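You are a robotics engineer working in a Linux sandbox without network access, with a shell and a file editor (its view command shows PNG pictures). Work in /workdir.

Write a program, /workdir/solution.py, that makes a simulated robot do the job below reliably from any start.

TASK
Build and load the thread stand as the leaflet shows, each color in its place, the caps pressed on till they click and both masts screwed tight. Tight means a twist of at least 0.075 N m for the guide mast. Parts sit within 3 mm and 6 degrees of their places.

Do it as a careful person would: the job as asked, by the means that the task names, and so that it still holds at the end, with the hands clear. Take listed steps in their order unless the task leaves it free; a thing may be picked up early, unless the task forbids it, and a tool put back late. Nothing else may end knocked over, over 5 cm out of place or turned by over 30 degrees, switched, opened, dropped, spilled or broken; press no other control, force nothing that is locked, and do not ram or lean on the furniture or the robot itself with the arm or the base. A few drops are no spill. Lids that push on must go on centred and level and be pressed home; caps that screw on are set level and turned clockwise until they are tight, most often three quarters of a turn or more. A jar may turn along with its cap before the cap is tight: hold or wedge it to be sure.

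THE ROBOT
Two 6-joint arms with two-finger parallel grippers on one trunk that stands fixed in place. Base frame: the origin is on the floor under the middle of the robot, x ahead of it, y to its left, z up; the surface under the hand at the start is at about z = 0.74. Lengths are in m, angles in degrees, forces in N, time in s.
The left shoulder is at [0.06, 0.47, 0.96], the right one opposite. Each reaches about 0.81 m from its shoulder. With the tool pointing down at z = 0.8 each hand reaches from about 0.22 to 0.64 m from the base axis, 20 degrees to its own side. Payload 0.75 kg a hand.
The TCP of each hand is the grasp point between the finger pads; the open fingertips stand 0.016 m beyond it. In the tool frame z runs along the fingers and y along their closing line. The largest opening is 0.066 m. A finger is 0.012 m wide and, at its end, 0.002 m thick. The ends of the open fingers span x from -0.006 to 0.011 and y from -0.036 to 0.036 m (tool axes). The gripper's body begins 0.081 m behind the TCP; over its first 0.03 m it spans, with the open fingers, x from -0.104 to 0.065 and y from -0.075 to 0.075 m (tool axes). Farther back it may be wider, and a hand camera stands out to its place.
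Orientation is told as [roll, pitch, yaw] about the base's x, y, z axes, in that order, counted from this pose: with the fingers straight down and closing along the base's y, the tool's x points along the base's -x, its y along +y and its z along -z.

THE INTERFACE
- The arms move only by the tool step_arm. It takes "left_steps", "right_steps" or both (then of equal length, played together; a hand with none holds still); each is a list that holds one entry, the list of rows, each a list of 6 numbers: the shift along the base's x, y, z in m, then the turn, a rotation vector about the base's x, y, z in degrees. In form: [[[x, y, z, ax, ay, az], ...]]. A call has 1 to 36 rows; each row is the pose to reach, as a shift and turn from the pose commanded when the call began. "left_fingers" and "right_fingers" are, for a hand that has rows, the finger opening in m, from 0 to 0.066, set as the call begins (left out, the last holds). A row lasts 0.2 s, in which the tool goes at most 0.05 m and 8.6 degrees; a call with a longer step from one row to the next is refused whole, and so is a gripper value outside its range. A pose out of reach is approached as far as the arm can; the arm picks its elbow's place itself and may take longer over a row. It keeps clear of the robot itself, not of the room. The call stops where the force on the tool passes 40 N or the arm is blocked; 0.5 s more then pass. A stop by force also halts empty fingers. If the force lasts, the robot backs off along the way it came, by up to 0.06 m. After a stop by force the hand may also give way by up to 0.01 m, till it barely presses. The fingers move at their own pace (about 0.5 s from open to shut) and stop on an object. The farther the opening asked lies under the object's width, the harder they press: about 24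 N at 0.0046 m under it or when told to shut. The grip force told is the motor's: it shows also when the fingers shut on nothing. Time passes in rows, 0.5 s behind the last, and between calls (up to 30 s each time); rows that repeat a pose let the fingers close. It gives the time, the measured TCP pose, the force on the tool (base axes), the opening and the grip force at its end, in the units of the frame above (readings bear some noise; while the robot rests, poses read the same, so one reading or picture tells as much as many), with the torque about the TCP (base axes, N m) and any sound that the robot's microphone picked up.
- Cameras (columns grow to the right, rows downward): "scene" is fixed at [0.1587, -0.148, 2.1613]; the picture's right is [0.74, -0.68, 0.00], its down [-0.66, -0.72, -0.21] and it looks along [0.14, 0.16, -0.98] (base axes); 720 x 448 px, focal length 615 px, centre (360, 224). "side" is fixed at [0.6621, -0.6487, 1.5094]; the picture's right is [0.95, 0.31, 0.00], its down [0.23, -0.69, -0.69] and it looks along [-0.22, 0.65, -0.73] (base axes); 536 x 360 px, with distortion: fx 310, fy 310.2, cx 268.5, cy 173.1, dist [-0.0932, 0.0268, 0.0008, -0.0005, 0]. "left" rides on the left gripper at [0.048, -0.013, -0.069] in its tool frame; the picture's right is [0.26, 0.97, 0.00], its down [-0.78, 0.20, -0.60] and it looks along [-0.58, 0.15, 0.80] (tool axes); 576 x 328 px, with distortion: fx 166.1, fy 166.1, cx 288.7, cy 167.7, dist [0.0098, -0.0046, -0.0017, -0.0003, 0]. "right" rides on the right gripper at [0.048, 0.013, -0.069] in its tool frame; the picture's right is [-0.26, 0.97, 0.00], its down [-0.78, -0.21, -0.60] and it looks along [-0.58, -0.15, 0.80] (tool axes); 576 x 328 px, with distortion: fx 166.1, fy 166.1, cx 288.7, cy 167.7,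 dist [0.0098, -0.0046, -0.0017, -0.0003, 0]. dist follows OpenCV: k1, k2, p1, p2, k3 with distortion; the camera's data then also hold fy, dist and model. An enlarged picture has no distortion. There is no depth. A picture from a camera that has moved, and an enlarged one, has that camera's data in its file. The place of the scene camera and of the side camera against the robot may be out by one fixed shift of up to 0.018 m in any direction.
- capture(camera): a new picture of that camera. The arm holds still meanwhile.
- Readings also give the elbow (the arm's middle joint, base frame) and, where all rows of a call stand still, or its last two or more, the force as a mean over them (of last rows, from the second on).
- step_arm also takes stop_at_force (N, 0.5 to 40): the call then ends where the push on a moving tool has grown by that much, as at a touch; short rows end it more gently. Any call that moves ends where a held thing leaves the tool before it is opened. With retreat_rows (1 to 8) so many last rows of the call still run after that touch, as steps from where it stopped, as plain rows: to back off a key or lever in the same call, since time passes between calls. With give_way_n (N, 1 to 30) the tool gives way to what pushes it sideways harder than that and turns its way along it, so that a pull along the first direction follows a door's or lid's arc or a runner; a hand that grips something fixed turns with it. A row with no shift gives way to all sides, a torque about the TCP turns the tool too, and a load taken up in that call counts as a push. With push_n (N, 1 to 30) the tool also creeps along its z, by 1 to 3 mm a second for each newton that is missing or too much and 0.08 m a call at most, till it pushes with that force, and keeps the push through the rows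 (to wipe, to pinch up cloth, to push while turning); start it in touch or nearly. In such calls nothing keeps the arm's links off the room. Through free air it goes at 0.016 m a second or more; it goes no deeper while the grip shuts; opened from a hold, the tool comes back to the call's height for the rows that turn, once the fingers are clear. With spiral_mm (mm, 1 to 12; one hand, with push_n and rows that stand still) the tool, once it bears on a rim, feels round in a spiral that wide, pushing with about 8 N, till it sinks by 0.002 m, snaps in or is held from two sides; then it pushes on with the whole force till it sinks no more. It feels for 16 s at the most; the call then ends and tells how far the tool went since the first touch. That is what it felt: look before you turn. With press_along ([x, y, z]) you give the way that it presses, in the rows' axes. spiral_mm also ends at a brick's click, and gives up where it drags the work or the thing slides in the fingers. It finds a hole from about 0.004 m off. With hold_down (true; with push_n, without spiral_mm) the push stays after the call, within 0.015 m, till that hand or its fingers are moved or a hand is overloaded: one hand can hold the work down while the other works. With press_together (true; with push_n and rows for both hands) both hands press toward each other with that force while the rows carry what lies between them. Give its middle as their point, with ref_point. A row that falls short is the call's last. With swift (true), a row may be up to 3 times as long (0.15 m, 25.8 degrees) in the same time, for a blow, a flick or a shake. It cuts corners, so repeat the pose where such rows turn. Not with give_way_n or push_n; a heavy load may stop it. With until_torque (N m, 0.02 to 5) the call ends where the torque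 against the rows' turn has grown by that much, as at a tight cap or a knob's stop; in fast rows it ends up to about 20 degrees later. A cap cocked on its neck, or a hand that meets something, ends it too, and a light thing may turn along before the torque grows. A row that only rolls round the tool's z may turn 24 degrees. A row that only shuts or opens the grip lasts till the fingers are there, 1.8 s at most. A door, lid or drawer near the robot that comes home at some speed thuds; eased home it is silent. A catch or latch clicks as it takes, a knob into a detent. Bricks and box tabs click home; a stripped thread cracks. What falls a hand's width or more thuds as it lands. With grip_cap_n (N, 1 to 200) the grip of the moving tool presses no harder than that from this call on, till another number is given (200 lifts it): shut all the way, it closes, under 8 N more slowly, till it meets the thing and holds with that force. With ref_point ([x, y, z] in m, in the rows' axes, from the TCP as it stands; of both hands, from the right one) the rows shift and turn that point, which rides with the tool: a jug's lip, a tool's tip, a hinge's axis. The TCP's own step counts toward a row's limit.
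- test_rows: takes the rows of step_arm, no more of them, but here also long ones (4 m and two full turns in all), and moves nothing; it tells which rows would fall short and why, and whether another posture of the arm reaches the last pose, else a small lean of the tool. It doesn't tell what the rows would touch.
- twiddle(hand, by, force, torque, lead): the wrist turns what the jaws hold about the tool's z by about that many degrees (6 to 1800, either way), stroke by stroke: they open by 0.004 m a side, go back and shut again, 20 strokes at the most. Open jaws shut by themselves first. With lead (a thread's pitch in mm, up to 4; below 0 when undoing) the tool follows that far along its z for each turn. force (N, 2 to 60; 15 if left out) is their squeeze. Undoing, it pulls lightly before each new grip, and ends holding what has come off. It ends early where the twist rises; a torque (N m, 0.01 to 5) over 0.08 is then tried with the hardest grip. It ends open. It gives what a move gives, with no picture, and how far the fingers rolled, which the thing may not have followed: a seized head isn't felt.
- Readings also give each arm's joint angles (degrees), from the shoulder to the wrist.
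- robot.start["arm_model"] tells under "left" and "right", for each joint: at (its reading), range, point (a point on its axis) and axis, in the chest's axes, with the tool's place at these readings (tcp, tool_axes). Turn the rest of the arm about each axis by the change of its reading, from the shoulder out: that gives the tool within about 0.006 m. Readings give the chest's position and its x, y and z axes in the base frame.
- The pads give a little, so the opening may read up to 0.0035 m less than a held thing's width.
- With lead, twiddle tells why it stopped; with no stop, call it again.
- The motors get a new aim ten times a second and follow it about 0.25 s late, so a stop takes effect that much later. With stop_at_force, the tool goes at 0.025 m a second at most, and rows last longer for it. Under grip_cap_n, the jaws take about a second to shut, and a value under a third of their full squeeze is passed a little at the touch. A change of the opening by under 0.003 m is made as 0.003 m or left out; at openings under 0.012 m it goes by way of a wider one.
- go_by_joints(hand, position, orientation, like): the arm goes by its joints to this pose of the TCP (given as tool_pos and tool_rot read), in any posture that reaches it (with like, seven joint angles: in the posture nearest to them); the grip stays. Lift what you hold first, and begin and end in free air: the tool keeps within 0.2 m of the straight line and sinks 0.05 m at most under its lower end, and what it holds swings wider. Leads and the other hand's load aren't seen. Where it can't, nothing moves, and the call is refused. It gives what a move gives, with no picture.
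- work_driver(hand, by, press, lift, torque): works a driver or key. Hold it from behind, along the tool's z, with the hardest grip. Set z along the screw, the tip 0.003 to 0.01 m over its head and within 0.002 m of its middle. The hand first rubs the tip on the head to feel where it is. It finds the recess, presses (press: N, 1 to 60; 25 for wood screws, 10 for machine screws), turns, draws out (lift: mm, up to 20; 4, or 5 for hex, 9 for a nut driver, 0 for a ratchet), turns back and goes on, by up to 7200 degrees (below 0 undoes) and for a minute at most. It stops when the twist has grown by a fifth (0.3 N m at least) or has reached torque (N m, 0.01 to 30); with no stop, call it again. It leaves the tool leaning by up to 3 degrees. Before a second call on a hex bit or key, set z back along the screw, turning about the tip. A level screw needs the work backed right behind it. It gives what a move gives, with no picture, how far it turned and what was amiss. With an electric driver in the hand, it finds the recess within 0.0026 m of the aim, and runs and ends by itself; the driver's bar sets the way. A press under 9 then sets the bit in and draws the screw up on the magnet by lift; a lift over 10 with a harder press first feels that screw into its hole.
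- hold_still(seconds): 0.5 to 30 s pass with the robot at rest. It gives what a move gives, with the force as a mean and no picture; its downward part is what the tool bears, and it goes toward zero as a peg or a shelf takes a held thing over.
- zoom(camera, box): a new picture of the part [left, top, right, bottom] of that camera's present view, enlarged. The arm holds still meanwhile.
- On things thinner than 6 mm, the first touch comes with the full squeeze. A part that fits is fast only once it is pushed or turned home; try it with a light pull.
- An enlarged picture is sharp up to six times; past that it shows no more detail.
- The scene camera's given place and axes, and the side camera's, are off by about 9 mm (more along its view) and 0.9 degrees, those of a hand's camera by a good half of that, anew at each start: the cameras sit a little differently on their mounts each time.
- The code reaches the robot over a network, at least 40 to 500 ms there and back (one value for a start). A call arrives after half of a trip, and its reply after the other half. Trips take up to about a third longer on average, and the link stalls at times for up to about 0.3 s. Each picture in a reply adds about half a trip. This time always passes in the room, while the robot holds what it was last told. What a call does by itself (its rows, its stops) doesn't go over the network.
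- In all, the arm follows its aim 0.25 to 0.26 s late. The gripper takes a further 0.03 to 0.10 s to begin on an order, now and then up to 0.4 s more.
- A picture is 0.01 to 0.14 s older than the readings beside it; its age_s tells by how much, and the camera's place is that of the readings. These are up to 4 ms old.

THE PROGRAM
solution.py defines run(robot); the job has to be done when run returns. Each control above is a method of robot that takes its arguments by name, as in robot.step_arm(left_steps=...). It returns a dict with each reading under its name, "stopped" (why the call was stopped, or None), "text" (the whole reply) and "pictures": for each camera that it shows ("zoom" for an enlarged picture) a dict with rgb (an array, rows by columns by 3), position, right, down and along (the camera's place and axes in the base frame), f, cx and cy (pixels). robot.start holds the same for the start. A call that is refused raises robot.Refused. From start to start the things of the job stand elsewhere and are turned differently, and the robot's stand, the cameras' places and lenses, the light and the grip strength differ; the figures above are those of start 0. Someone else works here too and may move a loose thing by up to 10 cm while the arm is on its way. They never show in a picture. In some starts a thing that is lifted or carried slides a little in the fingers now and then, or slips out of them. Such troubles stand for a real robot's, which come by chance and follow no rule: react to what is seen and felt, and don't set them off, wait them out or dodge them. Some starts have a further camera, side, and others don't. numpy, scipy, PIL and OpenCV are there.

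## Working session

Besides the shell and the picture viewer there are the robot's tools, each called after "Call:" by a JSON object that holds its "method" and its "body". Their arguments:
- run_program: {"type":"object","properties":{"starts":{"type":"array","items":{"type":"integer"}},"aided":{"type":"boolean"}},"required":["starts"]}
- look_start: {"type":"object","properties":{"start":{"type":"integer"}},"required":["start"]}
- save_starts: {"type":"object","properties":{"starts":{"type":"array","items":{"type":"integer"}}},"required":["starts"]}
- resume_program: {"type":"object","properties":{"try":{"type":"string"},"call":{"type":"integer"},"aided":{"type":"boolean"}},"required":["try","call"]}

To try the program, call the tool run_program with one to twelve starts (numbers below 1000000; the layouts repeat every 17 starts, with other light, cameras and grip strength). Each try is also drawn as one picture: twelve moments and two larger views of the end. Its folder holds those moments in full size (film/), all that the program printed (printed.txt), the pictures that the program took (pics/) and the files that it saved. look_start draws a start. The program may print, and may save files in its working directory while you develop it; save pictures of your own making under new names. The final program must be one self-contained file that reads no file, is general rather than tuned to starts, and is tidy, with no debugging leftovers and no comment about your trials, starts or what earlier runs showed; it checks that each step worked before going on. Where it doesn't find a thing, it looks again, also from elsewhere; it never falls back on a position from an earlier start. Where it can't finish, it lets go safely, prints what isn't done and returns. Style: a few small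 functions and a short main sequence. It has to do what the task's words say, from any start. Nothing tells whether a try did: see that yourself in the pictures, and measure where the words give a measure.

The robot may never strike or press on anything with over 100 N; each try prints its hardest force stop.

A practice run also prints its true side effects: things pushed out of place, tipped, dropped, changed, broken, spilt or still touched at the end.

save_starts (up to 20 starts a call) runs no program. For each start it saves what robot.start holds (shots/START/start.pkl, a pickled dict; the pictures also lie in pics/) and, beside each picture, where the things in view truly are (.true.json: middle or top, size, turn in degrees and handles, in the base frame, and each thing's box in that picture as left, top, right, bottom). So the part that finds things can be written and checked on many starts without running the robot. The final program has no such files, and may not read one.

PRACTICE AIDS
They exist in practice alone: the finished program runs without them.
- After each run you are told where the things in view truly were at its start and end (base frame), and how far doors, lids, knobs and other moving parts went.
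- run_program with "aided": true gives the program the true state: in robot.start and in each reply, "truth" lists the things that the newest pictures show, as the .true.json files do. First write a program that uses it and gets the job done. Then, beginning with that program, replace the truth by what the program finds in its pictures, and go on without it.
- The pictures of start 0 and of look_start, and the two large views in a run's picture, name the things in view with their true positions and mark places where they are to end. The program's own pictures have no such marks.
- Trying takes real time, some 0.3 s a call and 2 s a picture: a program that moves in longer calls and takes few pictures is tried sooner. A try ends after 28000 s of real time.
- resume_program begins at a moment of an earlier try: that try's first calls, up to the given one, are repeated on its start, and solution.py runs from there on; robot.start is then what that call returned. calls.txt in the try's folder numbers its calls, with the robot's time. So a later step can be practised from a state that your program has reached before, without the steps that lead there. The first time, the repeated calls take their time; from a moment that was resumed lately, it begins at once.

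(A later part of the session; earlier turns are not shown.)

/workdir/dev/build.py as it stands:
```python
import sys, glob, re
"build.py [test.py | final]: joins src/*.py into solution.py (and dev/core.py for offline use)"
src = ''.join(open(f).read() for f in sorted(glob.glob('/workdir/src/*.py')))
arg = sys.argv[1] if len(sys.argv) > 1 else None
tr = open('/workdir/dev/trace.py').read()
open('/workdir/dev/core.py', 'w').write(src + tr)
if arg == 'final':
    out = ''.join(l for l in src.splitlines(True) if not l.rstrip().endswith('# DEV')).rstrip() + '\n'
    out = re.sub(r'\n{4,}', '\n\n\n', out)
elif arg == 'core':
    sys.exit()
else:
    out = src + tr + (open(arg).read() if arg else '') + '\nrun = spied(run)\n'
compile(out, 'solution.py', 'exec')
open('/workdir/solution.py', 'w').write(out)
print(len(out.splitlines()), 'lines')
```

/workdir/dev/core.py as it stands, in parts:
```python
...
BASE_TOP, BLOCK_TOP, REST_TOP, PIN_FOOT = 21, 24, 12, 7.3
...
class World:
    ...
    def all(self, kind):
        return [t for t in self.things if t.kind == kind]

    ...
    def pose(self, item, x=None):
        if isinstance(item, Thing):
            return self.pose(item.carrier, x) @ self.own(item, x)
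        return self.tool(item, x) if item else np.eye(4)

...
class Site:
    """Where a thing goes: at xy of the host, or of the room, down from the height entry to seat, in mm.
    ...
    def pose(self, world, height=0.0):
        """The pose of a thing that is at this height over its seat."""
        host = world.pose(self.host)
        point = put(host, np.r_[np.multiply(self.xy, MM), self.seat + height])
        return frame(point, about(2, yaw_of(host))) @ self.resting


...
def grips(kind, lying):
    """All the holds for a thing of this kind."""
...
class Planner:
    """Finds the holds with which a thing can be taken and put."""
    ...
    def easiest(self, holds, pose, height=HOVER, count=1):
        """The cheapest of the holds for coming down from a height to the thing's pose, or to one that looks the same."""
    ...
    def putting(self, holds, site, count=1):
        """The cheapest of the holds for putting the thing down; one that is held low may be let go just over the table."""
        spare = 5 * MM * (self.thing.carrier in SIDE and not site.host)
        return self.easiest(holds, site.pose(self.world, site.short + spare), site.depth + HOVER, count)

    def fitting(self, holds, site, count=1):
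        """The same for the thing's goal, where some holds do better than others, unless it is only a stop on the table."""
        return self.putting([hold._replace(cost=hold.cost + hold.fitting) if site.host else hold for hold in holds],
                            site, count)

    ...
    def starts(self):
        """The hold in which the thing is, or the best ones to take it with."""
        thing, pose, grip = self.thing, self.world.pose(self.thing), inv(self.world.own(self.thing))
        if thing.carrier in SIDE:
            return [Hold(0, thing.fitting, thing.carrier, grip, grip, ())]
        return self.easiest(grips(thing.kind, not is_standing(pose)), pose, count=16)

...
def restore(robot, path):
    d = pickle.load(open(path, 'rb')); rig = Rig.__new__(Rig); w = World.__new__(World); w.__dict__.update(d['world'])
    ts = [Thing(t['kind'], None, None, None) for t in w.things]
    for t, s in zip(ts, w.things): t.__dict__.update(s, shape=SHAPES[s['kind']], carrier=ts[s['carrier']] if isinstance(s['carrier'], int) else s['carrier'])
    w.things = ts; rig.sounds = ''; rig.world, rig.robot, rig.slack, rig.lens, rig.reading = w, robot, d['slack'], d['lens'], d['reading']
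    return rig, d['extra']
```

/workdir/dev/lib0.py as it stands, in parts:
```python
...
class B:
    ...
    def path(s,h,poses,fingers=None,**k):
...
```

```bash
cd /workdir && sed -n 205,312p runs/051_start178/trace.txt | cut -c1-170; cat dev/cks.py dev/ck.py dev/t_resume.py; cat src/20_parts.py
```

```text
#184 == leg seat left cost 0.7 goal held t364
DROP seat at [425.3 339.2 865.7] call 185
#186 TEXT ['heard: thud']
Trying again, as it was dropped.
#191 swung left [0.1 1.0 -0.5 0.7 0.6 -0.6]
   see 133 #201 s base n365 sh 0.88 sur 1.5 d[-1.3 0.1 3.7] r[-0.0 0.2 0.0]
   see 134 #201 s guide n248 sh 0.98 sur 0.1 d[-0.2 0.0 0.2] r[-0.0 0.0 -0.0]
   see 135 #201 s block n184 sh 0.71 sur 1.2 d[0.8 -0.9 -3.0] r[-0.1 0.1 -0.1]
   see 136 #201 s cap n93 sh 0.79 sur 0.6 d[0.9 -0.2 -2.1] r[0.0 0.0 -0.0]
   see 137 #201 s cap n83 sh 0.70 sur 0.6 d[1.1 -0.3 -1.9] r[0.0 0.0 -0.0]
   see 138 #201 s cone n164 sh 0.82 sur 2.1 d[1.3 0.2 -5.0] r[-0.0 -0.3 -0.0]
   see 139 #201 s cone n156 sh 0.58 sur 1.3 d[0.1 -0.2 -0.5] r[0.0 0.2 -0.0]
   see 140 #201 s cone n152 sh 0.74 sur 1.0 d[0.4 0.8 -2.1] r[0.1 0.1 0.0]
   see 141 #201 s reel n125 sh 0.78 sur 0.8 d[-1.1 -0.9 2.6] r[-0.0 0.0 0.0]
   see 142 #201 s reel n129 sh 0.79 sur 1.1 d[-1.4 -0.7 3.4] r[0.0 0.0 0.0]
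   see 143 #201 s mast n156 sh 0.76 sur 0.4 d[-0.1 0.1 -0.1] r[0.0 -0.1 -0.0]
   see 144 #201 s mast n154 sh 0.70 sur 1.4 d[-4.9 -2.5 1.0] r[-0.1 0.0 0.0]
   see 145 #201 s bobbin n73 sh 0.82 sur 0.2 d[-0.3 0.3 0.8] r[-0.0 0.0 0.0]
#201 scan seat |55,130L,67L,69L,83L
   see 146 #201 s seat n89 sh 0.87 sur 2.1 d[-2.6 1.0 -0.5] r[2.8 -0.6 0.7]
   see 147 #203 r base n216 sh 0.87 sur 0.8 d[-0.1 -0.8 0.2] r[-0.1 -0.1 0.1]
   see 148 #206 l seat n167 sh 0.67 sur 0.8 d[3.8 -0.6 0.7] r[0.1 1.0 -0.0]
#206 == leg seat left cost 3.0 stop  t404
   see 149 #208 l seat n212 sh 0.84 sur 0.7 d[1.8 0.2 -1.2] r[-0.0 0.1 0.0]
   see 150 #210 l seat n205 sh 0.81 sur 0.2 d[0.3 -0.3 0.3] r[-0.0 -0.2 -0.0]
#211 at [2.6 1.8 -0.2]
#212 grip seat 19.6
   see 151 #214 l seat n182 sh 0.80 sur 1.4 d[0.4 -0.2 -0.9] r[-1.1 -0.0 0.0]
#214 == leg seat left cost 1.2 stop held t428
   see 152 #217 l seat n182 sh 0.87 sur 0.3 d[-0.0 0.0 -0.0] r[-0.0 0.0 -0.0]
   see 153 #219 l seat n182 sh 0.86 sur 0.1 d[-0.0 0.0 -0.0] r[0.0 -0.0 -0.0]
#219 over [0.5 -0.1 9.5]
#220 read [0.6 -1.2 -0.6] [-3.5 4.6 5.8]
   see 154 #221 l seat n183 sh 0.85 sur 0.1 d[0.0 0.0 -0.0] r[-0.0 -0.1 -0.0]
#221 seen [0.6 -1.2 -0.6] entry 0
   see 155 #224 l seat n210 sh 0.86 sur 1.1 d[1.8 3.0 -0.1] r[3.1 -1.8 0.0] MOVED 17
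#224 left seat [-2.2 -2.3 -1.5] tilt [-1.0 51.7]
#224 == leg seat left cost 1.1 stop  t456
#226 swung left [-0.0 0.0 0.1 -1.7 -0.3 1.7]
   see 156 #228 l seat n226 sh 0.79 sur 0.2 d[-0.4 0.4 0.5] r[0.0 0.5 0.0]
   see 157 #230 l seat n224 sh 0.71 sur 1.9 d[2.7 -0.6 -6.3] r[-3.1 0.3 0.0] MOVED 144
#231 at [1.6 -0.4 0.1]
#232 grip seat 21.7
   see 158 #234 l seat n194 sh 0.63 sur 1.4 d[0.4 0.1 -1.3] r[1.0 0.0 0.0]
#234 == leg seat left cost 0.5 stop held t482
   see 159 #236 l seat n195 sh 0.69 sur 0.3 d[0.0 0.0 0.0] r[0.1 -0.1 0.0]
   see 160 #238 l seat n194 sh 0.66 sur 0.7 d[0.1 -0.1 -0.4] r[-0.0 0.2 0.0]
#238 over [-1.6 0.8 11.8]
#239 read [1.4 1.0 -0.3] [-5.3 6.6 7.5]
   see 161 #240 l seat n196 sh 0.60 sur 0.4 d[0.0 -0.0 -0.1] r[0.0 -0.2 0.0]
#240 seen [1.4 1.0 -0.3] entry 0
   see 162 #243 l seat n239 sh 0.75 sur 1.9 d[4.5 -2.1 -5.0] r[2.8 -0.8 -0.0] MOVED 17
#243 left seat [4.6 -5.1 -1.5] tilt [-1.6 51.5]
#243 == leg seat left cost 1.2 stop  t501
   see 163 #245 l seat n229 sh 0.79 sur 0.2 d[-0.3 -0.3 0.0] r[-0.1 -0.1 -0.0]
   see 164 #247 l seat n236 sh 0.50 sur 2.8 d[1.9 -1.0 -4.9] r[5.4 -6.7 -0.0] MOVED 635
   see 165 #247 l seat n226 sh 0.68 sur 1.7 d[2.1 -0.8 -6.0] r[4.5 -13.0 0.0] MOVED 2230
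#248 at [1.3 -1.1 0.5]
#249 grip seat 34.2
Trying again, as the fingers missed the seat.
#252 swung left [-0.1 0.0 0.1 0.9 0.7 -0.9]
   see 166 #262 s base n364 sh 0.88 sur 1.3 d[-1.2 0.0 3.4] r[-0.0 0.1 0.0]
   see 167 #262 s guide n246 sh 0.98 sur 0.0 d[-0.0 0.0 0.1] r[-0.0 0.0 -0.0]
   see 168 #262 s block n183 sh 0.69 sur 1.1 d[0.9 -0.7 -3.0] r[-0.1 0.1 -0.1]
   see 169 #262 s cap n93 sh 0.78 sur 0.6 d[0.8 -0.3 -1.8] r[0.0 0.0 -0.0]
   see 170 #262 s cap n83 sh 0.70 sur 0.5 d[0.9 -0.3 -1.6] r[0.0 0.0 -0.0]
   see 171 #262 s cone n164 sh 0.81 sur 2.1 d[1.3 0.1 -5.0] r[-0.1 -0.2 -0.0]
   see 172 #262 s cone n156 sh 0.64 sur 1.7 d[-0.7 -0.5 1.1] r[-0.1 0.3 -0.0]
   see 173 #262 s cone n152 sh 0.75 sur 1.0 d[0.4 0.8 -2.0] r[0.1 0.0 -0.0]
   see 174 #262 s seat n83 sh 0.06 sur 0.9 d[-0.3 1.3 -0.1] r[3.2 1.3 0.0]
   see 175 #262 s seat n77 sh 0.84 sur 4.7 d[-5.5 2.0 2.0] r[38.5 26.0 -0.0] MOVED 4492
   see 176 #262 s reel n125 sh 0.81 sur 0.7 d[-1.0 -0.8 2.3] r[0.0 0.0 0.0]
   see 177 #262 s reel n129 sh 0.80 sur 1.0 d[-1.3 -0.7 3.2] r[0.0 -0.0 0.0]
   see 178 #262 s mast n156 sh 0.78 sur 0.3 d[0.3 -0.2 -0.0] r[0.0 -0.1 0.0]
   see 179 #262 s mast n154 sh 0.72 sur 1.1 d[-3.7 -2.0 0.6] r[-0.1 0.1 0.0]
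   see 180 #262 s bobbin n73 sh 0.81 sur 0.3 d[-0.3 0.3 0.8] r[0.0 0.0 0.0]
   see 181 #264 r base n221 sh 0.87 sur 0.7 d[-0.4 -0.2 0.5] r[-0.1 -0.1 -0.0]
   see 182 #266 r seat n105 sh 0.75 sur 2.4 d[3.7 1.6 4.5] r[-4.9 4.6 -0.1] MOVED 42
#266 == leg seat left cost 3.4 stop  t548
   see 183 #269 l seat n218 sh 0.88 sur 1.3 d[1.1 1.1 -2.4] r[3.7 -2.7 0.0] MOVED 24
   see 184 #271 l seat n208 sh 0.88 sur 0.1 d[0.2 -0.0 0.3] r[-0.0 -0.2 0.0]
#272 at [0.8 0.1 1.7]
#273 grip seat 19.2
   see 185 #275 l seat n177 sh 0.87 sur 0.6 d[-0.1 -0.1 -0.1] r[0.2 0.3 0.0]
#275 == leg seat left cost 0.9 stop held t577
   see 186 #277 l seat n178 sh 0.87 sur 0.1 d[0.0 0.0 -0.0] r[-0.0 0.0 0.0]
   see 187 #279 l seat n178 sh 0.87 sur 0.2 d[-0.0 -0.0 -0.0] r[0.0 -0.0 0.0]
#279 over [-1.5 -1.6 12.7]
#280 read [0.3 -0.3 0.5] [-12.3 7.1 2.8]
   see 188 #281 l seat n178 sh 0.87 sur 0.1 d[-0.0 -0.0 -0.0] r[0.0 -0.0 0.0]
#281 seen [0.3 -0.3 0.5] entry 0
   see 189 #284 l seat n210 sh 0.86 sur 1.1 d[3.5 -0.2 -0.9] r[-1.1 -2.6 -0.0] MOVED 9
#284 left seat [2.7 -2.1 -1.9] tilt [-6.6 51.2]
#284 == leg seat left cost 2.4 stop  t601
   see 190 #286 l seat n230 sh 0.87 sur 0.3 d[-0.5 -0.3 -0.3] r[-0.0 0.1 -0.0]
   see 191 #288 l seat n234 sh 0.88 sur 2.2 d[2.8 2.2 -8.0] r[1.1 0.8 -0.0] MOVED 423
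#289 at [0.2 1.9 0.2]
#290 grip seat 20.4
   see 192 #292 l seat n220 sh 0.84 sur 0.8 d[-0.1 -0.0 -0.9] r[-0.1 0.9 -0.0]
#292 == leg seat left cost 0.8 stop held t622
   see 193 #294 l seat n216 sh 0.85 sur 0.1 d[0.0 -0.0 -0.0] r[-0.0 0.0 -0.0]
   see 194 #296 l seat n216 sh 0.87 sur 0.2 d[0.1 0.0 0.0] r[-0.0 0.0 -0.0]
#296 over [-0.2 -0.3 11.6]
#297 read [0.2 -0.0 -1.0] [-9.6 4.8 5.6]
   see 195 #298 l seat n217 sh 0.86 sur 0.4 d[0.1 0.0 -0.0] r[0.2 -0.3 0.0]
#298 seen [0.3 -0.0 -1.0] entry 0
   see 196 #301 l seat n228 sh 0.85 sur 1.0 d[3.3 -0.9 -0.4] r[1.5 -0.4 -0.0]
#301 left seat [3.0 -1.2 -1.4] tilt [-3.7 51.5]
"cks.py run call: replays and saves world and view before each sweep"
import sys, os, glob, pickle, io, contextlib, re, numpy as np, cv2
run, upto = sys.argv[1], int(sys.argv[2])
d = f'/workdir/runs/{run}/'
G = {'__name__': 'sol'}; exec(compile(open(d + 'solution.py').read(), 'solution.py', 'exec'), G)
log = pickle.load(open(d + 'log.pkl', 'rb'))
zooms = sorted(glob.glob(d + 'pics/*_zoom.png'), key=lambda f: int(os.path.basename(f).split('_')[0]))
class Stop(BaseException): pass
class Refused(Exception): pass
class Fake:
    Refused = Refused
    def __init__(s):
        s.start = G['unpack'](log[0][2]); s.i = s.z = s.refused = 0
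    def __getattr__(s, name):
        def f(**k):
            if s.i >= upto: raise Stop
            n, a, r = log[s.i + 1]
            if name == 'go_by_joints' and (n != name or np.abs(np.subtract(a['like'], k['like'])).max() > 0.2):
                s.refused += 1; raise Refused('replay')
            assert n == name, (s.i, n, name)
            s.i += 1; r = G['unpack'](r); G['TR']['calls'] = s.i
            if n == 'zoom':
                if s.z < len(zooms):
                    im = cv2.imread(zooms[s.z])[..., ::-1].copy()
                    if np.abs(im.astype(int) - r['pictures']['zoom']['rgb']).mean() < 3: r['pictures']['zoom']['rgb'] = im
                s.z += 1
            return r
        return f
G['TR']['draw'] = 0
rigs = []; init = G['Rig'].__init__
def hook(self, robot): rigs.append(self); init(self, robot)
G['Rig'].__init__ = hook
sweep0 = G['sweep']
def sweep(world, view):
    cwd = os.getcwd(); os.chdir('/workdir/sw')
    G['checkpoint'](rigs[0], '%s_%04d' % (run, G['TR']['calls']), camera=view.camera, rgb=cv2.imencode('.png', view.rgb)[1], f=view.f, centre=view.centre)
    os.chdir(cwd); return sweep0(world, view)
G['sweep'] = sweep
os.chdir('/tmp'); fake = Fake()
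main = G['run'].__closure__[0].cell_contents
with contextlib.redirect_stdout(open('/tmp/ck_%s_%d.txt' % (run, upto), 'w')):
    try: main(fake)
    except Stop: pass
"ck.py run call [out]: replays a try's own program on its log up to that call (trace numbering) and saves a checkpoint"
import sys, os, glob, pickle, io, contextlib, re, numpy as np, cv2
run, upto = sys.argv[1], int(sys.argv[2])
d = f'/workdir/runs/{run}/'
G = {'__name__': 'sol'}; exec(compile(open(d + 'solution.py').read(), 'solution.py', 'exec'), G)
log = pickle.load(open(d + 'log.pkl', 'rb'))
zooms = sorted(glob.glob(d + 'pics/*_zoom.png'), key=lambda f: int(os.path.basename(f).split('_')[0]))
class Stop(BaseException): pass
class Refused(Exception): pass
class Fake:
    Refused = Refused
    def __init__(s):
        s.start = G['unpack'](log[0][2]); s.i = s.z = s.refused = 0
    def __getattr__(s, name):
        def f(**k):
            if s.i >= upto: raise Stop
            n, a, r = log[s.i + 1]
            if name == 'go_by_joints' and (n != name or np.abs(np.subtract(a['like'], k['like'])).max() > 0.2):
                s.refused += 1; raise Refused('replay')
            assert n == name, (s.i, n, name)
            s.i += 1; r = G['unpack'](r); G['TR']['calls'] = s.i
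            if n == 'zoom':
                if s.z < len(zooms):
                    im = cv2.imread(zooms[s.z])[..., ::-1].copy()
                    if np.abs(im.astype(int) - r['pictures']['zoom']['rgb']).mean() < 3: r['pictures']['zoom']['rgb'] = im
                s.z += 1
            return r
        return f
G['TR']['draw'] = 0
rigs = []; init = G['Rig'].__init__
def hook(self, robot): rigs.append(self); init(self, robot)
G['Rig'].__init__ = hook
os.chdir('/tmp'); fake = Fake()
main = G['run'].__closure__[0].cell_contents
with contextlib.redirect_stdout(open('/tmp/ck_%s_%d.txt' % (run, upto), 'w')):
    try: main(fake)
    except Stop: pass
os.chdir(d); G['checkpoint'](rigs[0], str(upto))
print('resume at call', upto + fake.refused)
def run(robot):
    import glob
    at = lambda r: np.r_[r['right_tool_pos'], r['left_tool_pos']]
    best = min(glob.glob('/workdir/runs/047_start*/ck_[0-9]*.pkl'), key=lambda f: norm(at(pickle.load(open(f, 'rb'))['reading']) - at(robot.start)))
    rig, _ = restore(robot, best); world = rig.world; print(best)
    base = world.all('base')[0]
    if '166' in best:
        thing = next(t for t in world.things if t.carrier in SIDE)
        thing.home = np.eye(4), None; rig.take(robot.start); rig.slack['left'] = -SAG
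        pin = [p for p in world.all('cone pin') if not any(c.carrier is p for c in world.all('cone'))][0]
        site = Site(pin, (0, 0), 90, 17.5)
        recover(rig, thing, site); bring(rig, thing, site)
    else:
        thing, site = world.all('bobbin')[0], Site(base, BOBBIN_STUD, 39.5, BASE_TOP, 8)
        bring(rig, thing, site)
        clear_way(rig, world.all('guide')[0], Site(base, (35, 0), 196, 182))
    withdraw(rig)

# ---------------------------------------------------------------- the parts, each with its origin under its middle

BASE_TOP, BLOCK_TOP, REST_TOP, PIN_FOOT = 21, 24, 12, 7.3
CONE_HOLES = [(35, 70), (35, 0), (35, -70)]
SPOOL_HOLES = [(-35, 70), (-35, -70)]
MAST_STUDS = [(35, 128), (35, -128)]
BOBBIN_STUD = (-35, 0)
BLOCK_HOLES = {'cone pin': [(25, 50), (25, 0), (25, -50)], 'spool pin': [(-25, 25), (-25, -25)]}

SHAPES = {
    'base': Shape(box(-69.8, 69.8, -149.8, 149.8, 1.8, BASE_TOP - 0.2),
                  *[Lathe([], [(4.2, BASE_TOP, 1.2)], (x, y, 0)) for x, y in CONE_HOLES + SPOOL_HOLES],
                  *[Lathe([(3, 0), (3, 13), (2, 14)], at=(x, y, BASE_TOP)) for x, y in MAST_STUDS],
                  Lathe([(2.8, 0), (2.8, 16), (1.8, 17)], at=(*BOBBIN_STUD, BASE_TOP))),
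    'block': Shape(box(-50, 50, -75, 75, 0, BLOCK_TOP),
                   *[Lathe([], [(5.6, BLOCK_TOP, 0)], (x, y, 0)) for holes in BLOCK_HOLES.values() for x, y in holes]),
    'cone pin': Shape(Lathe([(2.8, 0), (4, 1.2), (4, 88.8), (2.8, 90)])),
    'spool pin': Shape(Lathe([(2.8, 0), (4, 1.2), (4, 65), (3, 65), (3, 75), (2, 76)])),
    'seat': Shape(Lathe([(23, 0), (23, 4), (12.5, 4), (8.85, 32)], [(4.25, 32, 0)])),
    'cone': Shape(Lathe([(21.4, 0), (21.6, 3.8), (16.5, 59.6), (13, 65), (8.65, 65), (8.05, 70)], [(5.85, 70, 0)])),
    'reel': Shape(Lathe([(17, 0), (17, 3), (15.7, 3), (15.7, 47), (17, 47), (17, 50)], [(4.3, 50, 1)])),
    'cap': Shape(Lathe([(18, 0), (18, 3), (8.5, 3), (8.5, 15), (7.5, 16)], [(3.2, 16, 0)])),
    'bobbin': Shape(Lathe([(10.4, 0), (10.4, 0.8), (9.3, 0.8), (9.3, 10.9), (10.4, 10.9), (10.4, 11.7)], [(3.1, 11.7, 1)])),
    'mast': Shape(Lathe([(16, 0), (16, 13.4), (7, 18.8), (7, 160), (4, 160), (4, 173), (3, 174)], [(3.3, 0, -1)])),
    'guide': Shape(box(-11, 11, -142, 142, 0, 8.6), *[Lathe([], [(4.4, 8.6, 0.5)], (0, y, 0)) for _, y in MAST_STUDS],
                   *[Lathe([], [(2.85, 8.6, 0)], (0, y, 0)) for y in (-70, -35, 0, 35, 70)]),
    'rests': Shape(*[box(-30, 30, y - 7, y + 7, -REST_TOP, 0) for y in (95, -95)]),
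    'leaflet': Shape(Wedge((0, 8, -215, 215, 0), (150, 158, -215, 215, 265))),
}
ROUND = ('cone pin', 'spool pin', 'seat', 'cone', 'reel', 'cap', 'bobbin', 'mast')
SHINY = ('cone pin', 'spool pin', 'mast', 'guide')

OPEN = 0.066
PALM = [box(-22, 22, -75, 75, -101, -74), box(-42, 14, -27, 27, -150, -100), box(-30, 30, -40, 40, -215, -140),
        box(-160, -40, -26, 26, -138, -82), box(20, 65, -28, 28, -97, -68)]


def fingers(width, sides=(1, -1)):
    """The solids of the fingers at this opening, in the tool's frame."""
    half = width / MM / 2
    cuts = [(-22, 22, 7.5, 27, -76), (-29, 28, 7, 27, -53), (-23, 26, 5.5, 27, -38), (-2.5, 8.5, 0, 2, 16)]
    return [Wedge(*[(x0, x1, s * (half + y0), s * (half + y1), z) for x0, x1, y0, y1, z in pair])
            for s in sides for pair in zip(cuts, cuts[1:])]


def finger_edges(width):
    """The edges of the fingertips that the hand's own camera sees."""
    lines = [((-0.9, 0, 16), (8.9, 0, 16)), ((-0.9, 0, 16), (-9.5, 2.4, -8)), ((8.9, 2.1, 16), (13, 10.9, -4))]
    return Wire([[(x, s * (width / MM / 2 + y - 0.12), z) for x, y, z in line] for line in lines for s in (1, -1)])
```

```bash
cd /workdir && (timeout 500 python dev/ck.py 051_start178 301 2>&1 | tail -3 &  timeout 500 python dev/ck.py 051_start178 206 2>&1 | tail -3 & wait); grep -n "def restore" -A22 dev/trace.py; grep -n "def checkpoint" -A14 dev/trace.py; for s in 177 180 182 179 185 186; do echo == $s; grep "DROP\|Trying\|Giving" runs/051_start$s/trace.txt | cut -c1-110; done
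```

```text
CK 206 call 206
resume at call 206
CK 301 call 301
resume at call 301
68:def restore(robot, path):
69-    d = pickle.load(open(path, 'rb')); rig = Rig.__new__(Rig); w = World.__new__(World); w.__dict__.update(d['world'])
70-    ts = [Thing(t['kind'], None, None, None) for t in w.things]
71-    for t, s in zip(ts, w.things): t.__dict__.update(s, shape=SHAPES[s['kind']], carrier=ts[s['carrier']] if isinstance(s['carrier'], int) else s['carrier'])
72-    w.things = ts; rig.sounds = ''; rig.world, rig.robot, rig.slack, rig.lens, rig.reading = w, robot, d['slack'], d['lens'], d['reading']
73-    return rig, d['extra']
63:def checkpoint(rig, name, **extra):
64-    w = rig.world; ix = lambda c: w.things.index(c) if isinstance(c, Thing) else c
65-    things = [dict(t.__dict__, shape=None, home=None, carrier=ix(t.carrier)) for t in w.things]
66-    pickle.dump(dict(world={**w.__dict__, 'things': things}, slack=rig.slack, lens=rig.lens, reading={k: v for k, v in rig.reading.items() if k != 'pictures'}, extra=extra), open('ck_%s.pkl' % name, 'wb'))
67-    print('CK', name, 'call', TR['calls'])
68-def restore(robot, path):
69-    d = pickle.load(open(path, 'rb')); rig = Rig.__new__(Rig); w = World.__new__(World); w.__dict__.update(d['world'])
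70-    ts = [Thing(t['kind'], None, None, None) for t in w.things]
71-    for t, s in zip(ts, w.things): t.__dict__.update(s, shape=SHAPES[s['kind']], carrier=ts[s['carrier']] if isinstance(s['carrier'], int) else s['carrier'])
72-    w.things = ts; rig.sounds = ''; rig.world, rig.robot, rig.slack, rig.lens, rig.reading = w, robot, d['slack'], d['lens'], d['reading']
73-    return rig, d['extra']
== 177
DROP spool pin at [518.1 -40.6 928.5] call 322
Trying again, as it was dropped.
DROP guide at [642.4 -28.2 839.9] call 352
Trying again, as it was dropped.
Trying again, as no hand can bring the guide to its place.
Trying again, as no hand can bring the guide to its place.
Trying again, as no hand can bring the guide to its place.
Trying again, as no hand can bring the guide to its place.
Trying again, as no hand can bring the guide to its place.
Trying again, as no hand can bring the guide to its place.
Trying again, as no hand can bring the spool pin to its place.
Trying again, as no hand can bring the spool pin to its place.
Trying again, as no hand can bring the spool pin to its place.
Trying again, as no hand can bring the spool pin to its place.
Giving up, as no hand can bring the spool pin to its place. Not in place: guide, cap, cap, green reel, pink re
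== 180
DROP cone pin at [461.3 -332.3 835.5] call 94
Trying again, as it was dropped.
Trying again, as no hand can bring the cone pin to its place.
Trying again, as no hand can bring the cone pin to its place.
Trying again, as no hand can bring the cone pin to its place.
Trying again, as no hand can bring the cone pin to its place.
Trying again, as no hand can bring the cone pin to its place.
Giving up, as no hand can bring the cone pin to its place. Not in place: guide, cap, cap, red cone, yellow con
== 182
DROP cone pin at [513.1 -14.1 867.3] call 58
Trying again, as it was dropped.
Trying again, as the cone pin does not go in.
Trying again, as the cone pin does not sit in its place.
DROP seat at [634.4 420.9 788.9] call 368
Trying again, as it was dropped.
DROP cap at [492.2 -129.7 847.8] call 675
Trying again, as it was dropped.
DROP guide at [668.2 -77.1 850.2] call 708
Trying again, as it was dropped.
Trying again, as no hand can bring the guide to its place.
Trying again, as no hand can bring the guide to its place.
Trying again, as no hand can bring the guide to its place.
Trying again, as no hand can bring the guide to its place.
Trying again, as no hand can bring the guide to its place.
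Trying again, as no hand can bring the guide to its place.
Trying again, as no hand can bring the cap to its place.
Trying again, as no hand can bring the cap to its place.
Trying again, as no hand can bring the cap to its place.
Trying again, as no hand can bring the cap to its place.
Trying again, as no hand can bring the guide to its place.
Trying again, as no hand can bring the guide to its place.
Trying again, as no hand can bring the guide to its place.
Trying again, as no hand can bring the guide to its place.
Trying again, as no hand can bring the guide to its place.
Trying again, as no hand can bring the guide to its place.
Giving up, as no hand can bring the guide to its place. Not in place: guide.
== 179
DROP blue cone at [424.5 210.8 868.1] call 210
Trying again, as it was dropped.
DROP green reel at [329.4 186.5 804.9] call 425
Trying again, as it was dropped.
DROP mast at [490.8 90.4 949.7] call 582
Trying again, as it was dropped.
Trying again, as the right arm was held up (stopped in row 6 (right hand): the held thing left the tool; the c
DROP guide at [551.4 -94.6 967.6] call 933
Trying again, as it was dropped.
Trying again, as no hand can bring the guide to its place.
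Trying again, as no hand can bring the guide to its place.
Trying again, as no hand can bring the guide to its place.
Trying again, as no hand can bring the guide to its place.
Trying again, as no hand can bring the guide to its place.
Giving up, as no hand can bring the guide to its place. Not in place: guide.
== 185
DROP red cone at [435.4 294.9 844.7] call 286
Trying again, as it was dropped.
DROP pink reel at [345.4 257.2 874.0] call 402
Trying again, as it was dropped.
DROP cap at [375.7 -277.8 818.9] call 539
Trying again, as it was dropped.
DROP guide at [596.7 -38.1 925.9] call 932
Trying again, as it was dropped.
Giving up, as not all has stayed in its place. Not in place: guide.
== 186
DROP blue cone at [436.2 45.4 873.2] call 231
Trying again, as it was dropped.
DROP cap at [448.7 -228.8 860.8] call 495
Trying again, as it was dropped.
DROP mast at [527.0 109.4 883.0] call 633
Trying again, as it was dropped.
DROP guide at [660.2 -77.9 970.7] call 1079
Trying again, as it was dropped.
Trying again, as the fingers missed the guide.
Trying again, as the guide was not found.
Trying again, as the guide was not found.
Trying again, as the guide was not found.
Trying again, as the guide was not found.
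Giving up, as the guide was not found. Not in place: guide.
```

```bash
cd /workdir && python dev/build.py core && cat > /tmp/p178.py <<'E'
import sys; sys.path.insert(0,'/workdir/dev')
from replay import *
for c in (206,301):
    rig,_=restore(None,f'/workdir/runs/051_start178/ck_{c}.pkl'); w=rig.world
    th=[t for t in w.all('seat') if not t.done][0]
    pin=[p for p in w.all('cone pin') if not any(c.carrier is p for c in w.all('seat'))][0]
    site=Site(pin,(0,0),90,BASE_TOP-PIN_FOOT)
    print(c,w.pose(th)[:3,3],w.pose(th)[:3,2],site.pose(w)[:3,3])
    P=Planner(w,th); st=P.starts()
    print([(h.hand[0],round(h.cost,1),round(h.grip[2,2],2)) for h in st])
    G=grips('seat',True); print(sorted(set(round(h.grip[2,2],2) for h in G)))
    raising=[h for h in G if h.grip[2,2]<-.1]
    rs=P.easiest(raising,w.pose(th),count=16)
    print('raising',[(h.hand[0],round(h.cost,1),round(h.grip[2,2],2),np.round(h.grip[:3,3]*1000)) for h in rs])
    stops=list(islice(P.stops(site,False),150)); print(len(stops))
    ends=P.fitting(grips('seat',False),site,8); print('ends',[(h.hand[0],round(h.cost,1)) for h in ends])
    print('puttable',[sum(bool(P.putting([h],s)) for s in stops[::10]) for h in rs])
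    print('raising puttable', [(round(h.grip[2,2],2),np.round(h.grip[:3,3]*1000).tolist(),sum(bool(P.putting([h._replace(grip=h.squared)],s)) for s in stops[::30])) for h in raising if h.hand=='left'])
E
python /tmp/p178.py
```

```text
206 [0.4  0.33 0.76] [-0.73 -0.51 -0.45] [ 0.51 -0.05  0.76]
[('l', np.float64(1.6), np.float64(0.26)), ('l', np.float64(2.7), np.float64(0.26)), ('l', np.float64(3.8), np.float64(-0.0)), ('l', np.float64(4.3), np.float64(-0.0)), ('l', np.float64(7.4), np.float64(-0.0)), ('l', np.float64(7.7), np.float64(0.26)), ('l', np.float64(8.0), np.float64(-0.0)), ('l', np.float64(8.3), np.float64(0.26)), ('l', np.float64(8.4), np.float64(-0.0)), ('l', np.float64(8.7), np.float64(0.26)), ('l', np.float64(9.2), np.float64(-0.0)), ('l', np.float64(9.5), np.float64(0.26)), ('l', np.float64(11.4), np.float64(-0.0)), ('l', np.float64(13.1), np.float64(-0.26))]
[np.float64(-0.71), np.float64(-0.64), np.float64(-0.62), np.float64(-0.56), np.float64(-0.5), np.float64(-0.45), np.float64(-0.42), np.float64(-0.38), np.float64(-0.26), np.float64(-0.23), np.float64(-0.0), np.float64(0.23), np.float64(0.26)]
raising [('l', np.float64(13.1), np.float64(-0.26), array([13.,  0., 17.]))]
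94
ends [('r', np.float64(0.6)), ('r', np.float64(0.6)), ('l', np.float64(0.7)), ('l', np.float64(0.9)), ('r', np.float64(0.9)), ('r', np.float64(0.9)), ('l', np.float64(1.2)), ('r', np.float64(1.2))]
puttable [0]
raising puttable [(np.float64(-0.62), [10.0, 0.0, 10.0], 0), (np.float64(-0.56), [10.0, -1.0, 10.0], 0), (np.float64(-0.56), [10.0, 1.0, 10.0], 0), (np.float64(-0.71), [9.0, 0.0, 12.0], 0), (np.float64(-0.64), [9.0, -1.0, 11.0], 0), (np.float64(-0.64), [9.0, 1.0, 11.0], 0), (np.float64(-0.5), [10.0, 0.0, 14.0], 0), (np.float64(-0.45), [10.0, -0.0, 14.0], 0), (np.float64(-0.45), [10.0, 0.0, 14.0], 0), (np.float64(-0.5), [13.0, 0.0, 16.0], 0), (np.float64(-0.45), [13.0, -1.0, 15.0], 0), (np.float64(-0.45), [13.0, 1.0, 15.0], 0), (np.float64(-0.62), [12.0, 0.0, 17.0], 0), (np.float64(-0.56), [12.0, -2.0, 17.0], 0), (np.float64(-0.56), [12.0, 2.0, 17.0], 0), (np.float64(-0.71), [12.0, 0.0, 19.0], 0), (np.float64(-0.64), [12.0, -3.0, 18.0], 0), (np.float64(-0.64), [12.0, 3.0, 18.0], 0), (np.float64(-0.42), [-6.0, 0.0, 20.0], 0), (np.float64(-0.38), [-6.0, -3.0, 20.0], 0), (np.float64(-0.38), [-6.0, 3.0, 20.0], 0), (np.float64(-0.42), [-10.0, 0.0, 22.0], 0), (np.float64(-0.38), [-10.0, -4.0, 21.0], 0), (np.float64(-0.38), [-10.0, 4.0, 21.0], 0), (np.float64(-0.26), [-8.0, 0.0, 19.0], 0), (np.float64(-0.23), [-8.0, -3.0, 18.0], 0), (np.float64(-0.23), [-8.0, 3.0, 18.0], 0), (np.float64(-0.26), [-11.0, 0.0, 20.0], 0), (np.float64(-0.23), [-11.0, -3.0, 19.0], 0), (np.float64(-0.23), [-11.0, 3.0, 19.0], 0), (np.float64(-0.26), [10.0, 0.0, 16.0], 0), (np.float64(-0.23), [10.0, 1.0, 16.0], 0), (np.float64(-0.23), [10.0, -1.0, 16.0], 0), (np.float64(-0.26), [13.0, 0.0, 17.0], 0), (np.float64(-0.23), [13.0, 0.0, 17.0], 0), (np.float64(-0.23), [13.0, -0.0, 17.0], 0), (np.float64(-0.5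), [10.0, 0.0, 19.0], 0), (np.float64(-0.45), [10.0, -0.0, 19.0], 0), (np.float64(-0.45), [10.0, 0.0, 19.0], 0), (np.float64(-0.5), [13.0, 0.0, 20.0], 0), (np.float64(-0.45), [13.0, -1.0, 20.0], 0), (np.float64(-0.45), [13.0, 1.0, 20.0], 0), (np.float64(-0.62), [10.0, 0.0, 20.0], 0), (np.float64(-0.56), [10.0, -1.0, 20.0], 0), (np.float64(-0.56), [10.0, 1.0, 20.0], 0), (np.float64(-0.62), [12.0, 0.0, 22.0], 0), (np.float64(-0.56), [12.0, -2.0, 22.0], 0), (np.float64(-0.56), [12.0, 2.0, 22.0], 0), (np.float64(-0.71), [9.0, 0.0, 21.0], 0), (np.float64(-0.64), [9.0, -1.0, 21.0], 0), (np.float64(-0.64), [9.0, 1.0, 21.0], 0), (np.float64(-0.71), [12.0, 0.0, 24.0], 0), (np.float64(-0.64), [12.0, -3.0, 23.0], 0), (np.float64(-0.64), [12.0, 3.0, 23.0], 0), (np.float64(-0.42), [-6.0, 0.0, 25.0], 0), (np.float64(-0.38), [-6.0, -3.0, 24.0], 0), (np.float64(-0.38), [-6.0, 3.0, 24.0], 0), (np.float64(-0.42), [-10.0, 0.0, 27.0], 0), (np.float64(-0.38), [-10.0, -4.0, 26.0], 0), (np.float64(-0.38), [-10.0, 4.0, 26.0], 0), (np.float64(-0.26), [-8.0, 0.0, 24.0], 0), (np.float64(-0.23), [-8.0, -3.0, 23.0], 0), (np.float64(-0.23), [-8.0, 3.0, 23.0], 0), (np.float64(-0.26), [-11.0, 0.0, 25.0], 0), (np.float64(-0.23), [-11.0, -3.0, 24.0], 0), (np.float64(-0.23), [-11.0, 3.0, 24.0], 0), (np.float64(-0.26), [10.0, 0.0, 21.0], 0), (np.float64(-0.23), [10.0, 1.0, 21.0], 0), (np.float64(-0.23), [10.0, -1.0, 21.0], 0), (np.float64(-0.26), [13.0, 0.0, 22.0], 0), (np.float64(-0.23), [13.0, 0.0, 22.0], 0), (np.float64(-0.23), [13.0, -0.0, 22.0], 0), (np.float64(-0.5), [10.0, 0.0, 23.0], 0), (np.float64(-0.45), [10.0, -0.0, 23.0], 0), (np.float64(-0.45), [10.0, 0.0, 23.0], 0), (np.float64(-0.5), [13.0, 0.0, 25.0], 0), (np.float64(-0.45), [13.0, -1.0, 25.0], 0), (np.float64(-0.45), [13.0, 1.0, 25.0], 0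), (np.float64(-0.62), [10.0, 0.0, 25.0], 0), (np.float64(-0.56), [10.0, -1.0, 25.0], 0), (np.float64(-0.56), [10.0, 1.0, 25.0], 0), (np.float64(-0.62), [12.0, 0.0, 27.0], 0), (np.float64(-0.56), [12.0, -2.0, 27.0], 0), (np.float64(-0.56), [12.0, 2.0, 27.0], 0), (np.float64(-0.71), [9.0, 0.0, 26.0], 0), (np.float64(-0.64), [9.0, -1.0, 26.0], 0), (np.float64(-0.64), [9.0, 1.0, 26.0], 0), (np.float64(-0.71), [12.0, 0.0, 28.0], 0), (np.float64(-0.64), [12.0, -3.0, 28.0], 0), (np.float64(-0.64), [12.0, 3.0, 28.0], 0), (np.float64(-0.42), [-6.0, 0.0, 30.0], 3), (np.float64(-0.38), [-6.0, -3.0, 29.0], 3), (np.float64(-0.38), [-6.0, 3.0, 29.0], 3), (np.float64(-0.42), [-10.0, 0.0, 31.0], 3), (np.float64(-0.38), [-10.0, -4.0, 30.0], 3), (np.float64(-0.38), [-10.0, 4.0, 30.0], 3), (np.float64(-0.26), [-8.0, 0.0, 29.0], 0), (np.float64(-0.23), [-8.0, -3.0, 28.0], 0), (np.float64(-0.23), [-8.0, 3.0, 28.0], 0), (np.float64(-0.26), [-11.0, 0.0, 29.0], 0), (np.float64(-0.23), [-11.0, -3.0, 29.0], 0), (np.float64(-0.23), [-11.0, 3.0, 29.0], 0)]
301 [0.5  0.14 0.76] [-0.06  0.9  -0.43] [ 0.51 -0.05  0.76]
[('l', np.float64(1.3), np.float64(-0.0)), ('l', np.float64(2.0), np.float64(0.26)), ('l', np.float64(2.0), np.float64(-0.0)), ('l', np.float64(2.4), np.float64(-0.0)), ('l', np.float64(3.0), np.float64(0.26)), ('l', np.float64(3.0), np.float64(-0.0)), ('l', np.float64(3.6), np.float64(-0.26)), ('l', np.float64(5.0), np.float64(-0.26)), ('l', np.float64(6.9), np.float64(-0.5)), ('l', np.float64(6.9), np.float64(-0.26)), ('l', np.float64(7.5), np.float64(-0.0)), ('l', np.float64(7.8), np.float64(-0.26)), ('l', np.float64(7.9), np.float64(-0.5)), ('l', np.float64(7.9), np.float64(-0.0)), ('l', np.float64(7.9), np.float64(-0.5)), ('l', np.float64(8.0), np.float64(0.26))]
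[np.float64(-0.71), np.float64(-0.64), np.float64(-0.62), np.float64(-0.56), np.float64(-0.5), np.float64(-0.45), np.float64(-0.42), np.float64(-0.38), np.float64(-0.26), np.float64(-0.23), np.float64(-0.0), np.float64(0.23), np.float64(0.26)]
raising [('l', np.float64(3.6), np.float64(-0.26), array([13.,  0., 17.])), ('l', np.float64(5.0), np.float64(-0.26), array([10.,  0., 16.])), ('l', np.float64(6.9), np.float64(-0.5), array([10.,  0., 14.])), ('l', np.float64(6.9), np.float64(-0.26), array([13.,  0., 22.])), ('l', np.float64(7.8), np.float64(-0.26), array([10.,  0., 16.])), ('l', np.float64(7.9), np.float64(-0.5), array([10.,  0., 19.])), ('l', np.float64(7.9), np.float64(-0.5), array([13.,  0., 16.])), ('l', np.float64(8.1), np.float64(-0.5), array([10.,  0., 23.])), ('l', np.float64(8.3), np.float64(-0.26), array([10.,  0., 21.])), ('l', np.float64(8.5), np.float64(-0.5), array([13.,  0., 20.])), ('l', np.float64(8.9), np.float64(-0.26), array([13.,  0., 17.])), ('l', np.float64(9.3), np.float64(-0.5), array([13.,  0., 25.])), ('l', np.float64(9.4), np.float64(-0.26), array([13.,  0., 22.])), ('l', np.float64(10.4), np.float64(-0.26), array([13.,  0., 17.])), ('l', np.float64(11.1), np.float64(-0.5), array([10.,  0., 14.]))]
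95
ends [('r', np.float64(0.6)), ('r', np.float64(0.6)), ('l', np.float64(0.7)), ('l', np.float64(0.9)), ('r', np.float64(0.9)), ('r', np.float64(0.9)), ('l', np.float64(1.2)), ('r', np.float64(1.2))]
puttable [0, 0, 0, 0, 0, 0, 0, 0, 0, 0, 0, 0, 0, 0, 0]
raising puttable [(np.float64(-0.62), [10.0, 0.0, 10.0], 0), (np.float64(-0.56), [10.0, -1.0, 10.0], 0), (np.float64(-0.56), [10.0, 1.0, 10.0], 0), (np.float64(-0.71), [9.0, 0.0, 12.0], 0), (np.float64(-0.64), [9.0, -1.0, 11.0], 0), (np.float64(-0.64), [9.0, 1.0, 11.0], 0), (np.float64(-0.5), [10.0, 0.0, 14.0], 0), (np.float64(-0.45), [10.0, -0.0, 14.0], 0), (np.float64(-0.45), [10.0, 0.0, 14.0], 0), (np.float64(-0.5), [13.0, 0.0, 16.0], 0), (np.float64(-0.45), [13.0, -1.0, 15.0], 0), (np.float64(-0.45), [13.0, 1.0, 15.0], 0), (np.float64(-0.62), [12.0, 0.0, 17.0], 0), (np.float64(-0.56), [12.0, -2.0, 17.0], 0), (np.float64(-0.56), [12.0, 2.0, 17.0], 0), (np.float64(-0.71), [12.0, 0.0, 19.0], 0), (np.float64(-0.64), [12.0, -3.0, 18.0], 0), (np.float64(-0.64), [12.0, 3.0, 18.0], 0), (np.float64(-0.42), [-6.0, 0.0, 20.0], 0), (np.float64(-0.38), [-6.0, -3.0, 20.0], 0), (np.float64(-0.38), [-6.0, 3.0, 20.0], 0), (np.float64(-0.42), [-10.0, 0.0, 22.0], 0), (np.float64(-0.38), [-10.0, -4.0, 21.0], 0), (np.float64(-0.38), [-10.0, 4.0, 21.0], 0), (np.float64(-0.26), [-8.0, 0.0, 19.0], 0), (np.float64(-0.23), [-8.0, -3.0, 18.0], 0), (np.float64(-0.23), [-8.0, 3.0, 18.0], 0), (np.float64(-0.26), [-11.0, 0.0, 20.0], 0), (np.float64(-0.23), [-11.0, -3.0, 19.0], 0), (np.float64(-0.23), [-11.0, 3.0, 19.0], 0), (np.float64(-0.26), [10.0, 0.0, 16.0], 0), (np.float64(-0.23), [10.0, 1.0, 16.0], 0), (np.float64(-0.23), [10.0, -1.0, 16.0], 0), (np.float64(-0.26), [13.0, 0.0, 17.0], 0), (np.float64(-0.23), [13.0, 0.0, 17.0], 0), (np.float64(-0.23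), [13.0, -0.0, 17.0], 0), (np.float64(-0.5), [10.0, 0.0, 19.0], 0), (np.float64(-0.45), [10.0, -0.0, 19.0], 0), (np.float64(-0.45), [10.0, 0.0, 19.0], 0), (np.float64(-0.5), [13.0, 0.0, 20.0], 0), (np.float64(-0.45), [13.0, -1.0, 20.0], 0), (np.float64(-0.45), [13.0, 1.0, 20.0], 0), (np.float64(-0.62), [10.0, 0.0, 20.0], 0), (np.float64(-0.56), [10.0, -1.0, 20.0], 0), (np.float64(-0.56), [10.0, 1.0, 20.0], 0), (np.float64(-0.62), [12.0, 0.0, 22.0], 0), (np.float64(-0.56), [12.0, -2.0, 22.0], 0), (np.float64(-0.56), [12.0, 2.0, 22.0], 0), (np.float64(-0.71), [9.0, 0.0, 21.0], 0), (np.float64(-0.64), [9.0, -1.0, 21.0], 0), (np.float64(-0.64), [9.0, 1.0, 21.0], 0), (np.float64(-0.71), [12.0, 0.0, 24.0], 0), (np.float64(-0.64), [12.0, -3.0, 23.0], 0), (np.float64(-0.64), [12.0, 3.0, 23.0], 0), (np.float64(-0.42), [-6.0, 0.0, 25.0], 0), (np.float64(-0.38), [-6.0, -3.0, 24.0], 0), (np.float64(-0.38), [-6.0, 3.0, 24.0], 0), (np.float64(-0.42), [-10.0, 0.0, 27.0], 0), (np.float64(-0.38), [-10.0, -4.0, 26.0], 0), (np.float64(-0.38), [-10.0, 4.0, 26.0], 0), (np.float64(-0.26), [-8.0, 0.0, 24.0], 0), (np.float64(-0.23), [-8.0, -3.0, 23.0], 0), (np.float64(-0.23), [-8.0, 3.0, 23.0], 0), (np.float64(-0.26), [-11.0, 0.0, 25.0], 0), (np.float64(-0.23), [-11.0, -3.0, 24.0], 0), (np.float64(-0.23), [-11.0, 3.0, 24.0], 0), (np.float64(-0.26), [10.0, 0.0, 21.0], 0), (np.float64(-0.23), [10.0, 1.0, 21.0], 0), (np.float64(-0.23), [10.0, -1.0, 21.0], 0), (np.float64(-0.26), [13.0, 0.0, 22.0], 0), (np.float64(-0.23), [13.0, 0.0, 22.0], 0), (np.float64(-0.23), [13.0, -0.0, 22.0], 0), (np.float64(-0.5), [10.0, 0.0, 23.0], 0), (np.float64(-0.45), [10.0, -0.0, 23.0], 0), (np.float64(-0.45), [10.0, 0.0, 23.0], 0), (np.float64(-0.5), [13.0, 0.0, 25.0], 0), (np.float64(-0.45), [13.0, -1.0, 25.0], 0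), (np.float64(-0.45), [13.0, 1.0, 25.0], 0), (np.float64(-0.62), [10.0, 0.0, 25.0], 0), (np.float64(-0.56), [10.0, -1.0, 25.0], 0), (np.float64(-0.56), [10.0, 1.0, 25.0], 0), (np.float64(-0.62), [12.0, 0.0, 27.0], 0), (np.float64(-0.56), [12.0, -2.0, 27.0], 0), (np.float64(-0.56), [12.0, 2.0, 27.0], 0), (np.float64(-0.71), [9.0, 0.0, 26.0], 0), (np.float64(-0.64), [9.0, -1.0, 26.0], 0), (np.float64(-0.64), [9.0, 1.0, 26.0], 0), (np.float64(-0.71), [12.0, 0.0, 28.0], 0), (np.float64(-0.64), [12.0, -3.0, 28.0], 0), (np.float64(-0.64), [12.0, 3.0, 28.0], 0), (np.float64(-0.42), [-6.0, 0.0, 30.0], 3), (np.float64(-0.38), [-6.0, -3.0, 29.0], 3), (np.float64(-0.38), [-6.0, 3.0, 29.0], 3), (np.float64(-0.42), [-10.0, 0.0, 31.0], 4), (np.float64(-0.38), [-10.0, -4.0, 30.0], 4), (np.float64(-0.38), [-10.0, 4.0, 30.0], 4), (np.float64(-0.26), [-8.0, 0.0, 29.0], 0), (np.float64(-0.23), [-8.0, -3.0, 28.0], 0), (np.float64(-0.23), [-8.0, 3.0, 28.0], 0), (np.float64(-0.26), [-11.0, 0.0, 29.0], 0), (np.float64(-0.23), [-11.0, -3.0, 29.0], 0), (np.float64(-0.23), [-11.0, 3.0, 29.0], 0)]
```

```bash
cd /workdir && nproc; for s in 177 180 182 179; do echo == $s; grep -n "DROP\|== leg\|Trying" runs/051_start$s/trace.txt | cut -c1-90 | grep -A3 "DROP \(spool\|cap\|guide\|cone pin at .461\)"; done; grep -n "" runs/051_start180/trace.txt | sed -n '104,160p' | cut -c1-120 | grep -v " s "
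```

```text
2
== 177
386:DROP spool pin at [518.1 -40.6 928.5] call 322
387:Trying again, as it was dropped.
404:#343 == leg guide right cost 3.4 goal  t608
410:#351 == leg guide right cost 0.8 goal held t627
411:DROP guide at [642.4 -28.2 839.9] call 352
413:Trying again, as it was dropped.
428:Trying again, as no hand can bring the guide to its place.
442:Trying again, as no hand can bring the guide to its place.
== 180
108:DROP cone pin at [461.3 -332.3 835.5] call 94
109:Trying again, as it was dropped.
133:#117 == leg mast right cost 2.0 goal  t214
139:#125 == leg mast right cost 0.6 goal held t230
== 182
802:DROP cap at [492.2 -129.7 847.8] call 675
803:Trying again, as it was dropped.
817:#699 == leg guide right cost 4.2 goal  t1046
823:#707 == leg guide right cost 0.8 goal held t1064
824:DROP guide at [668.2 -77.1 850.2] call 708
825:Trying again, as it was dropped.
836:#727 == leg mast right cost 6.1 goal  t1098
842:#735 == leg mast right cost 1.6 goal held t1110
== 179
864:DROP guide at [551.4 -94.6 967.6] call 933
866:Trying again, as it was dropped.
876:Trying again, as no hand can bring the guide to its place.
882:Trying again, as no hand can bring the guide to its place.
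104:#90 at [-2.0 0.6 -0.5]
105:#91 grip cone pin 6.6
106:   see 64 #93 r cone_pin n84 sh 0.39 sur 0.4 d[-0.2 -0.1 0.0] r[-0.1 -0.0 0.0]
107:#93 == leg cone pin right cost 0.5 goal held t179
108:DROP cone pin at [461.3 -332.3 835.5] call 94
109:Trying again, as it was dropped.
110:   see 65 #99 r cone_pin n80 sh 0.04 sur 0.3 d[-0.2 -0.3 0.0] r[0.2 -0.1 0.0]
111:   see 66 #101 r cone_pin n82 sh 0.03 sur 0.6 d[-0.4 0.4 1.1] r[-0.6 0.2 0.0]
112:   see 67 #103 r cone_pin n82 sh 0.02 sur 0.4 d[0.3 0.3 0.4] r[0.0 0.4 0.0]
129:#113 scan cone pin |65,64,53,109L,55L,69L,63L,62L
131:   see 85 #115 r base n256 sh 0.72 sur 1.3 d[0.2 -0.3 1.1] r[0.0 -0.1 -0.0]
132:   see 86 #117 r cone_pin n83 sh 0.66 sur 6.0 d[24.3 -11.9 -18.4] r[0.2 0.9 -0.1] MOVED 60
133:#117 == leg mast right cost 2.0 goal  t214
134:   see 87 #119 r mast n138 sh 0.66 sur 1.8 d[1.8 1.6 -0.0] r[-0.1 0.1 0.1]
135:   see 88 #121 r mast n128 sh 0.78 sur 0.3 d[0.2 0.4 -0.2] r[-0.1 -0.0 0.0]
136:#122 at [0.5 -0.2 0.7]
137:#123 grip mast 12.5
138:   see 89 #125 r mast n117 sh 0.70 sur 0.2 d[-0.0 0.1 -0.1] r[0.1 0.2 -0.0]
139:#125 == leg mast right cost 0.6 goal held t230
140:   see 90 #128 r mast n117 sh 0.75 sur 0.4 d[0.6 -0.2 -0.2] r[-0.0 -0.2 0.0]
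141:   see 91 #130 r mast n117 sh 0.68 sur 0.4 d[0.4 -0.1 -0.2] r[-0.1 -0.3 0.0]
142:#130 over [0.9 -0.5 11.3]
143:#131 read [0.4 0.1 -0.2] [3.3 -0.2 3.3]
144:   see 92 #132 r mast n117 sh 0.67 sur 0.4 d[-0.2 0.1 -0.1] r[-0.0 -0.1 -0.0]
145:#132 seen [0.4 0.1 -0.1] entry 0
146:   see 93 #135 r mast n136 sh 0.56 sur 2.6 d[-2.1 5.5 2.5] r[0.4 -0.6 0.0]
147:#135 left mast [5.0 -2.1 2.1] tilt [1.1 -57.2]
148:Trying again, as no hand can bring the cone pin to its place.
```

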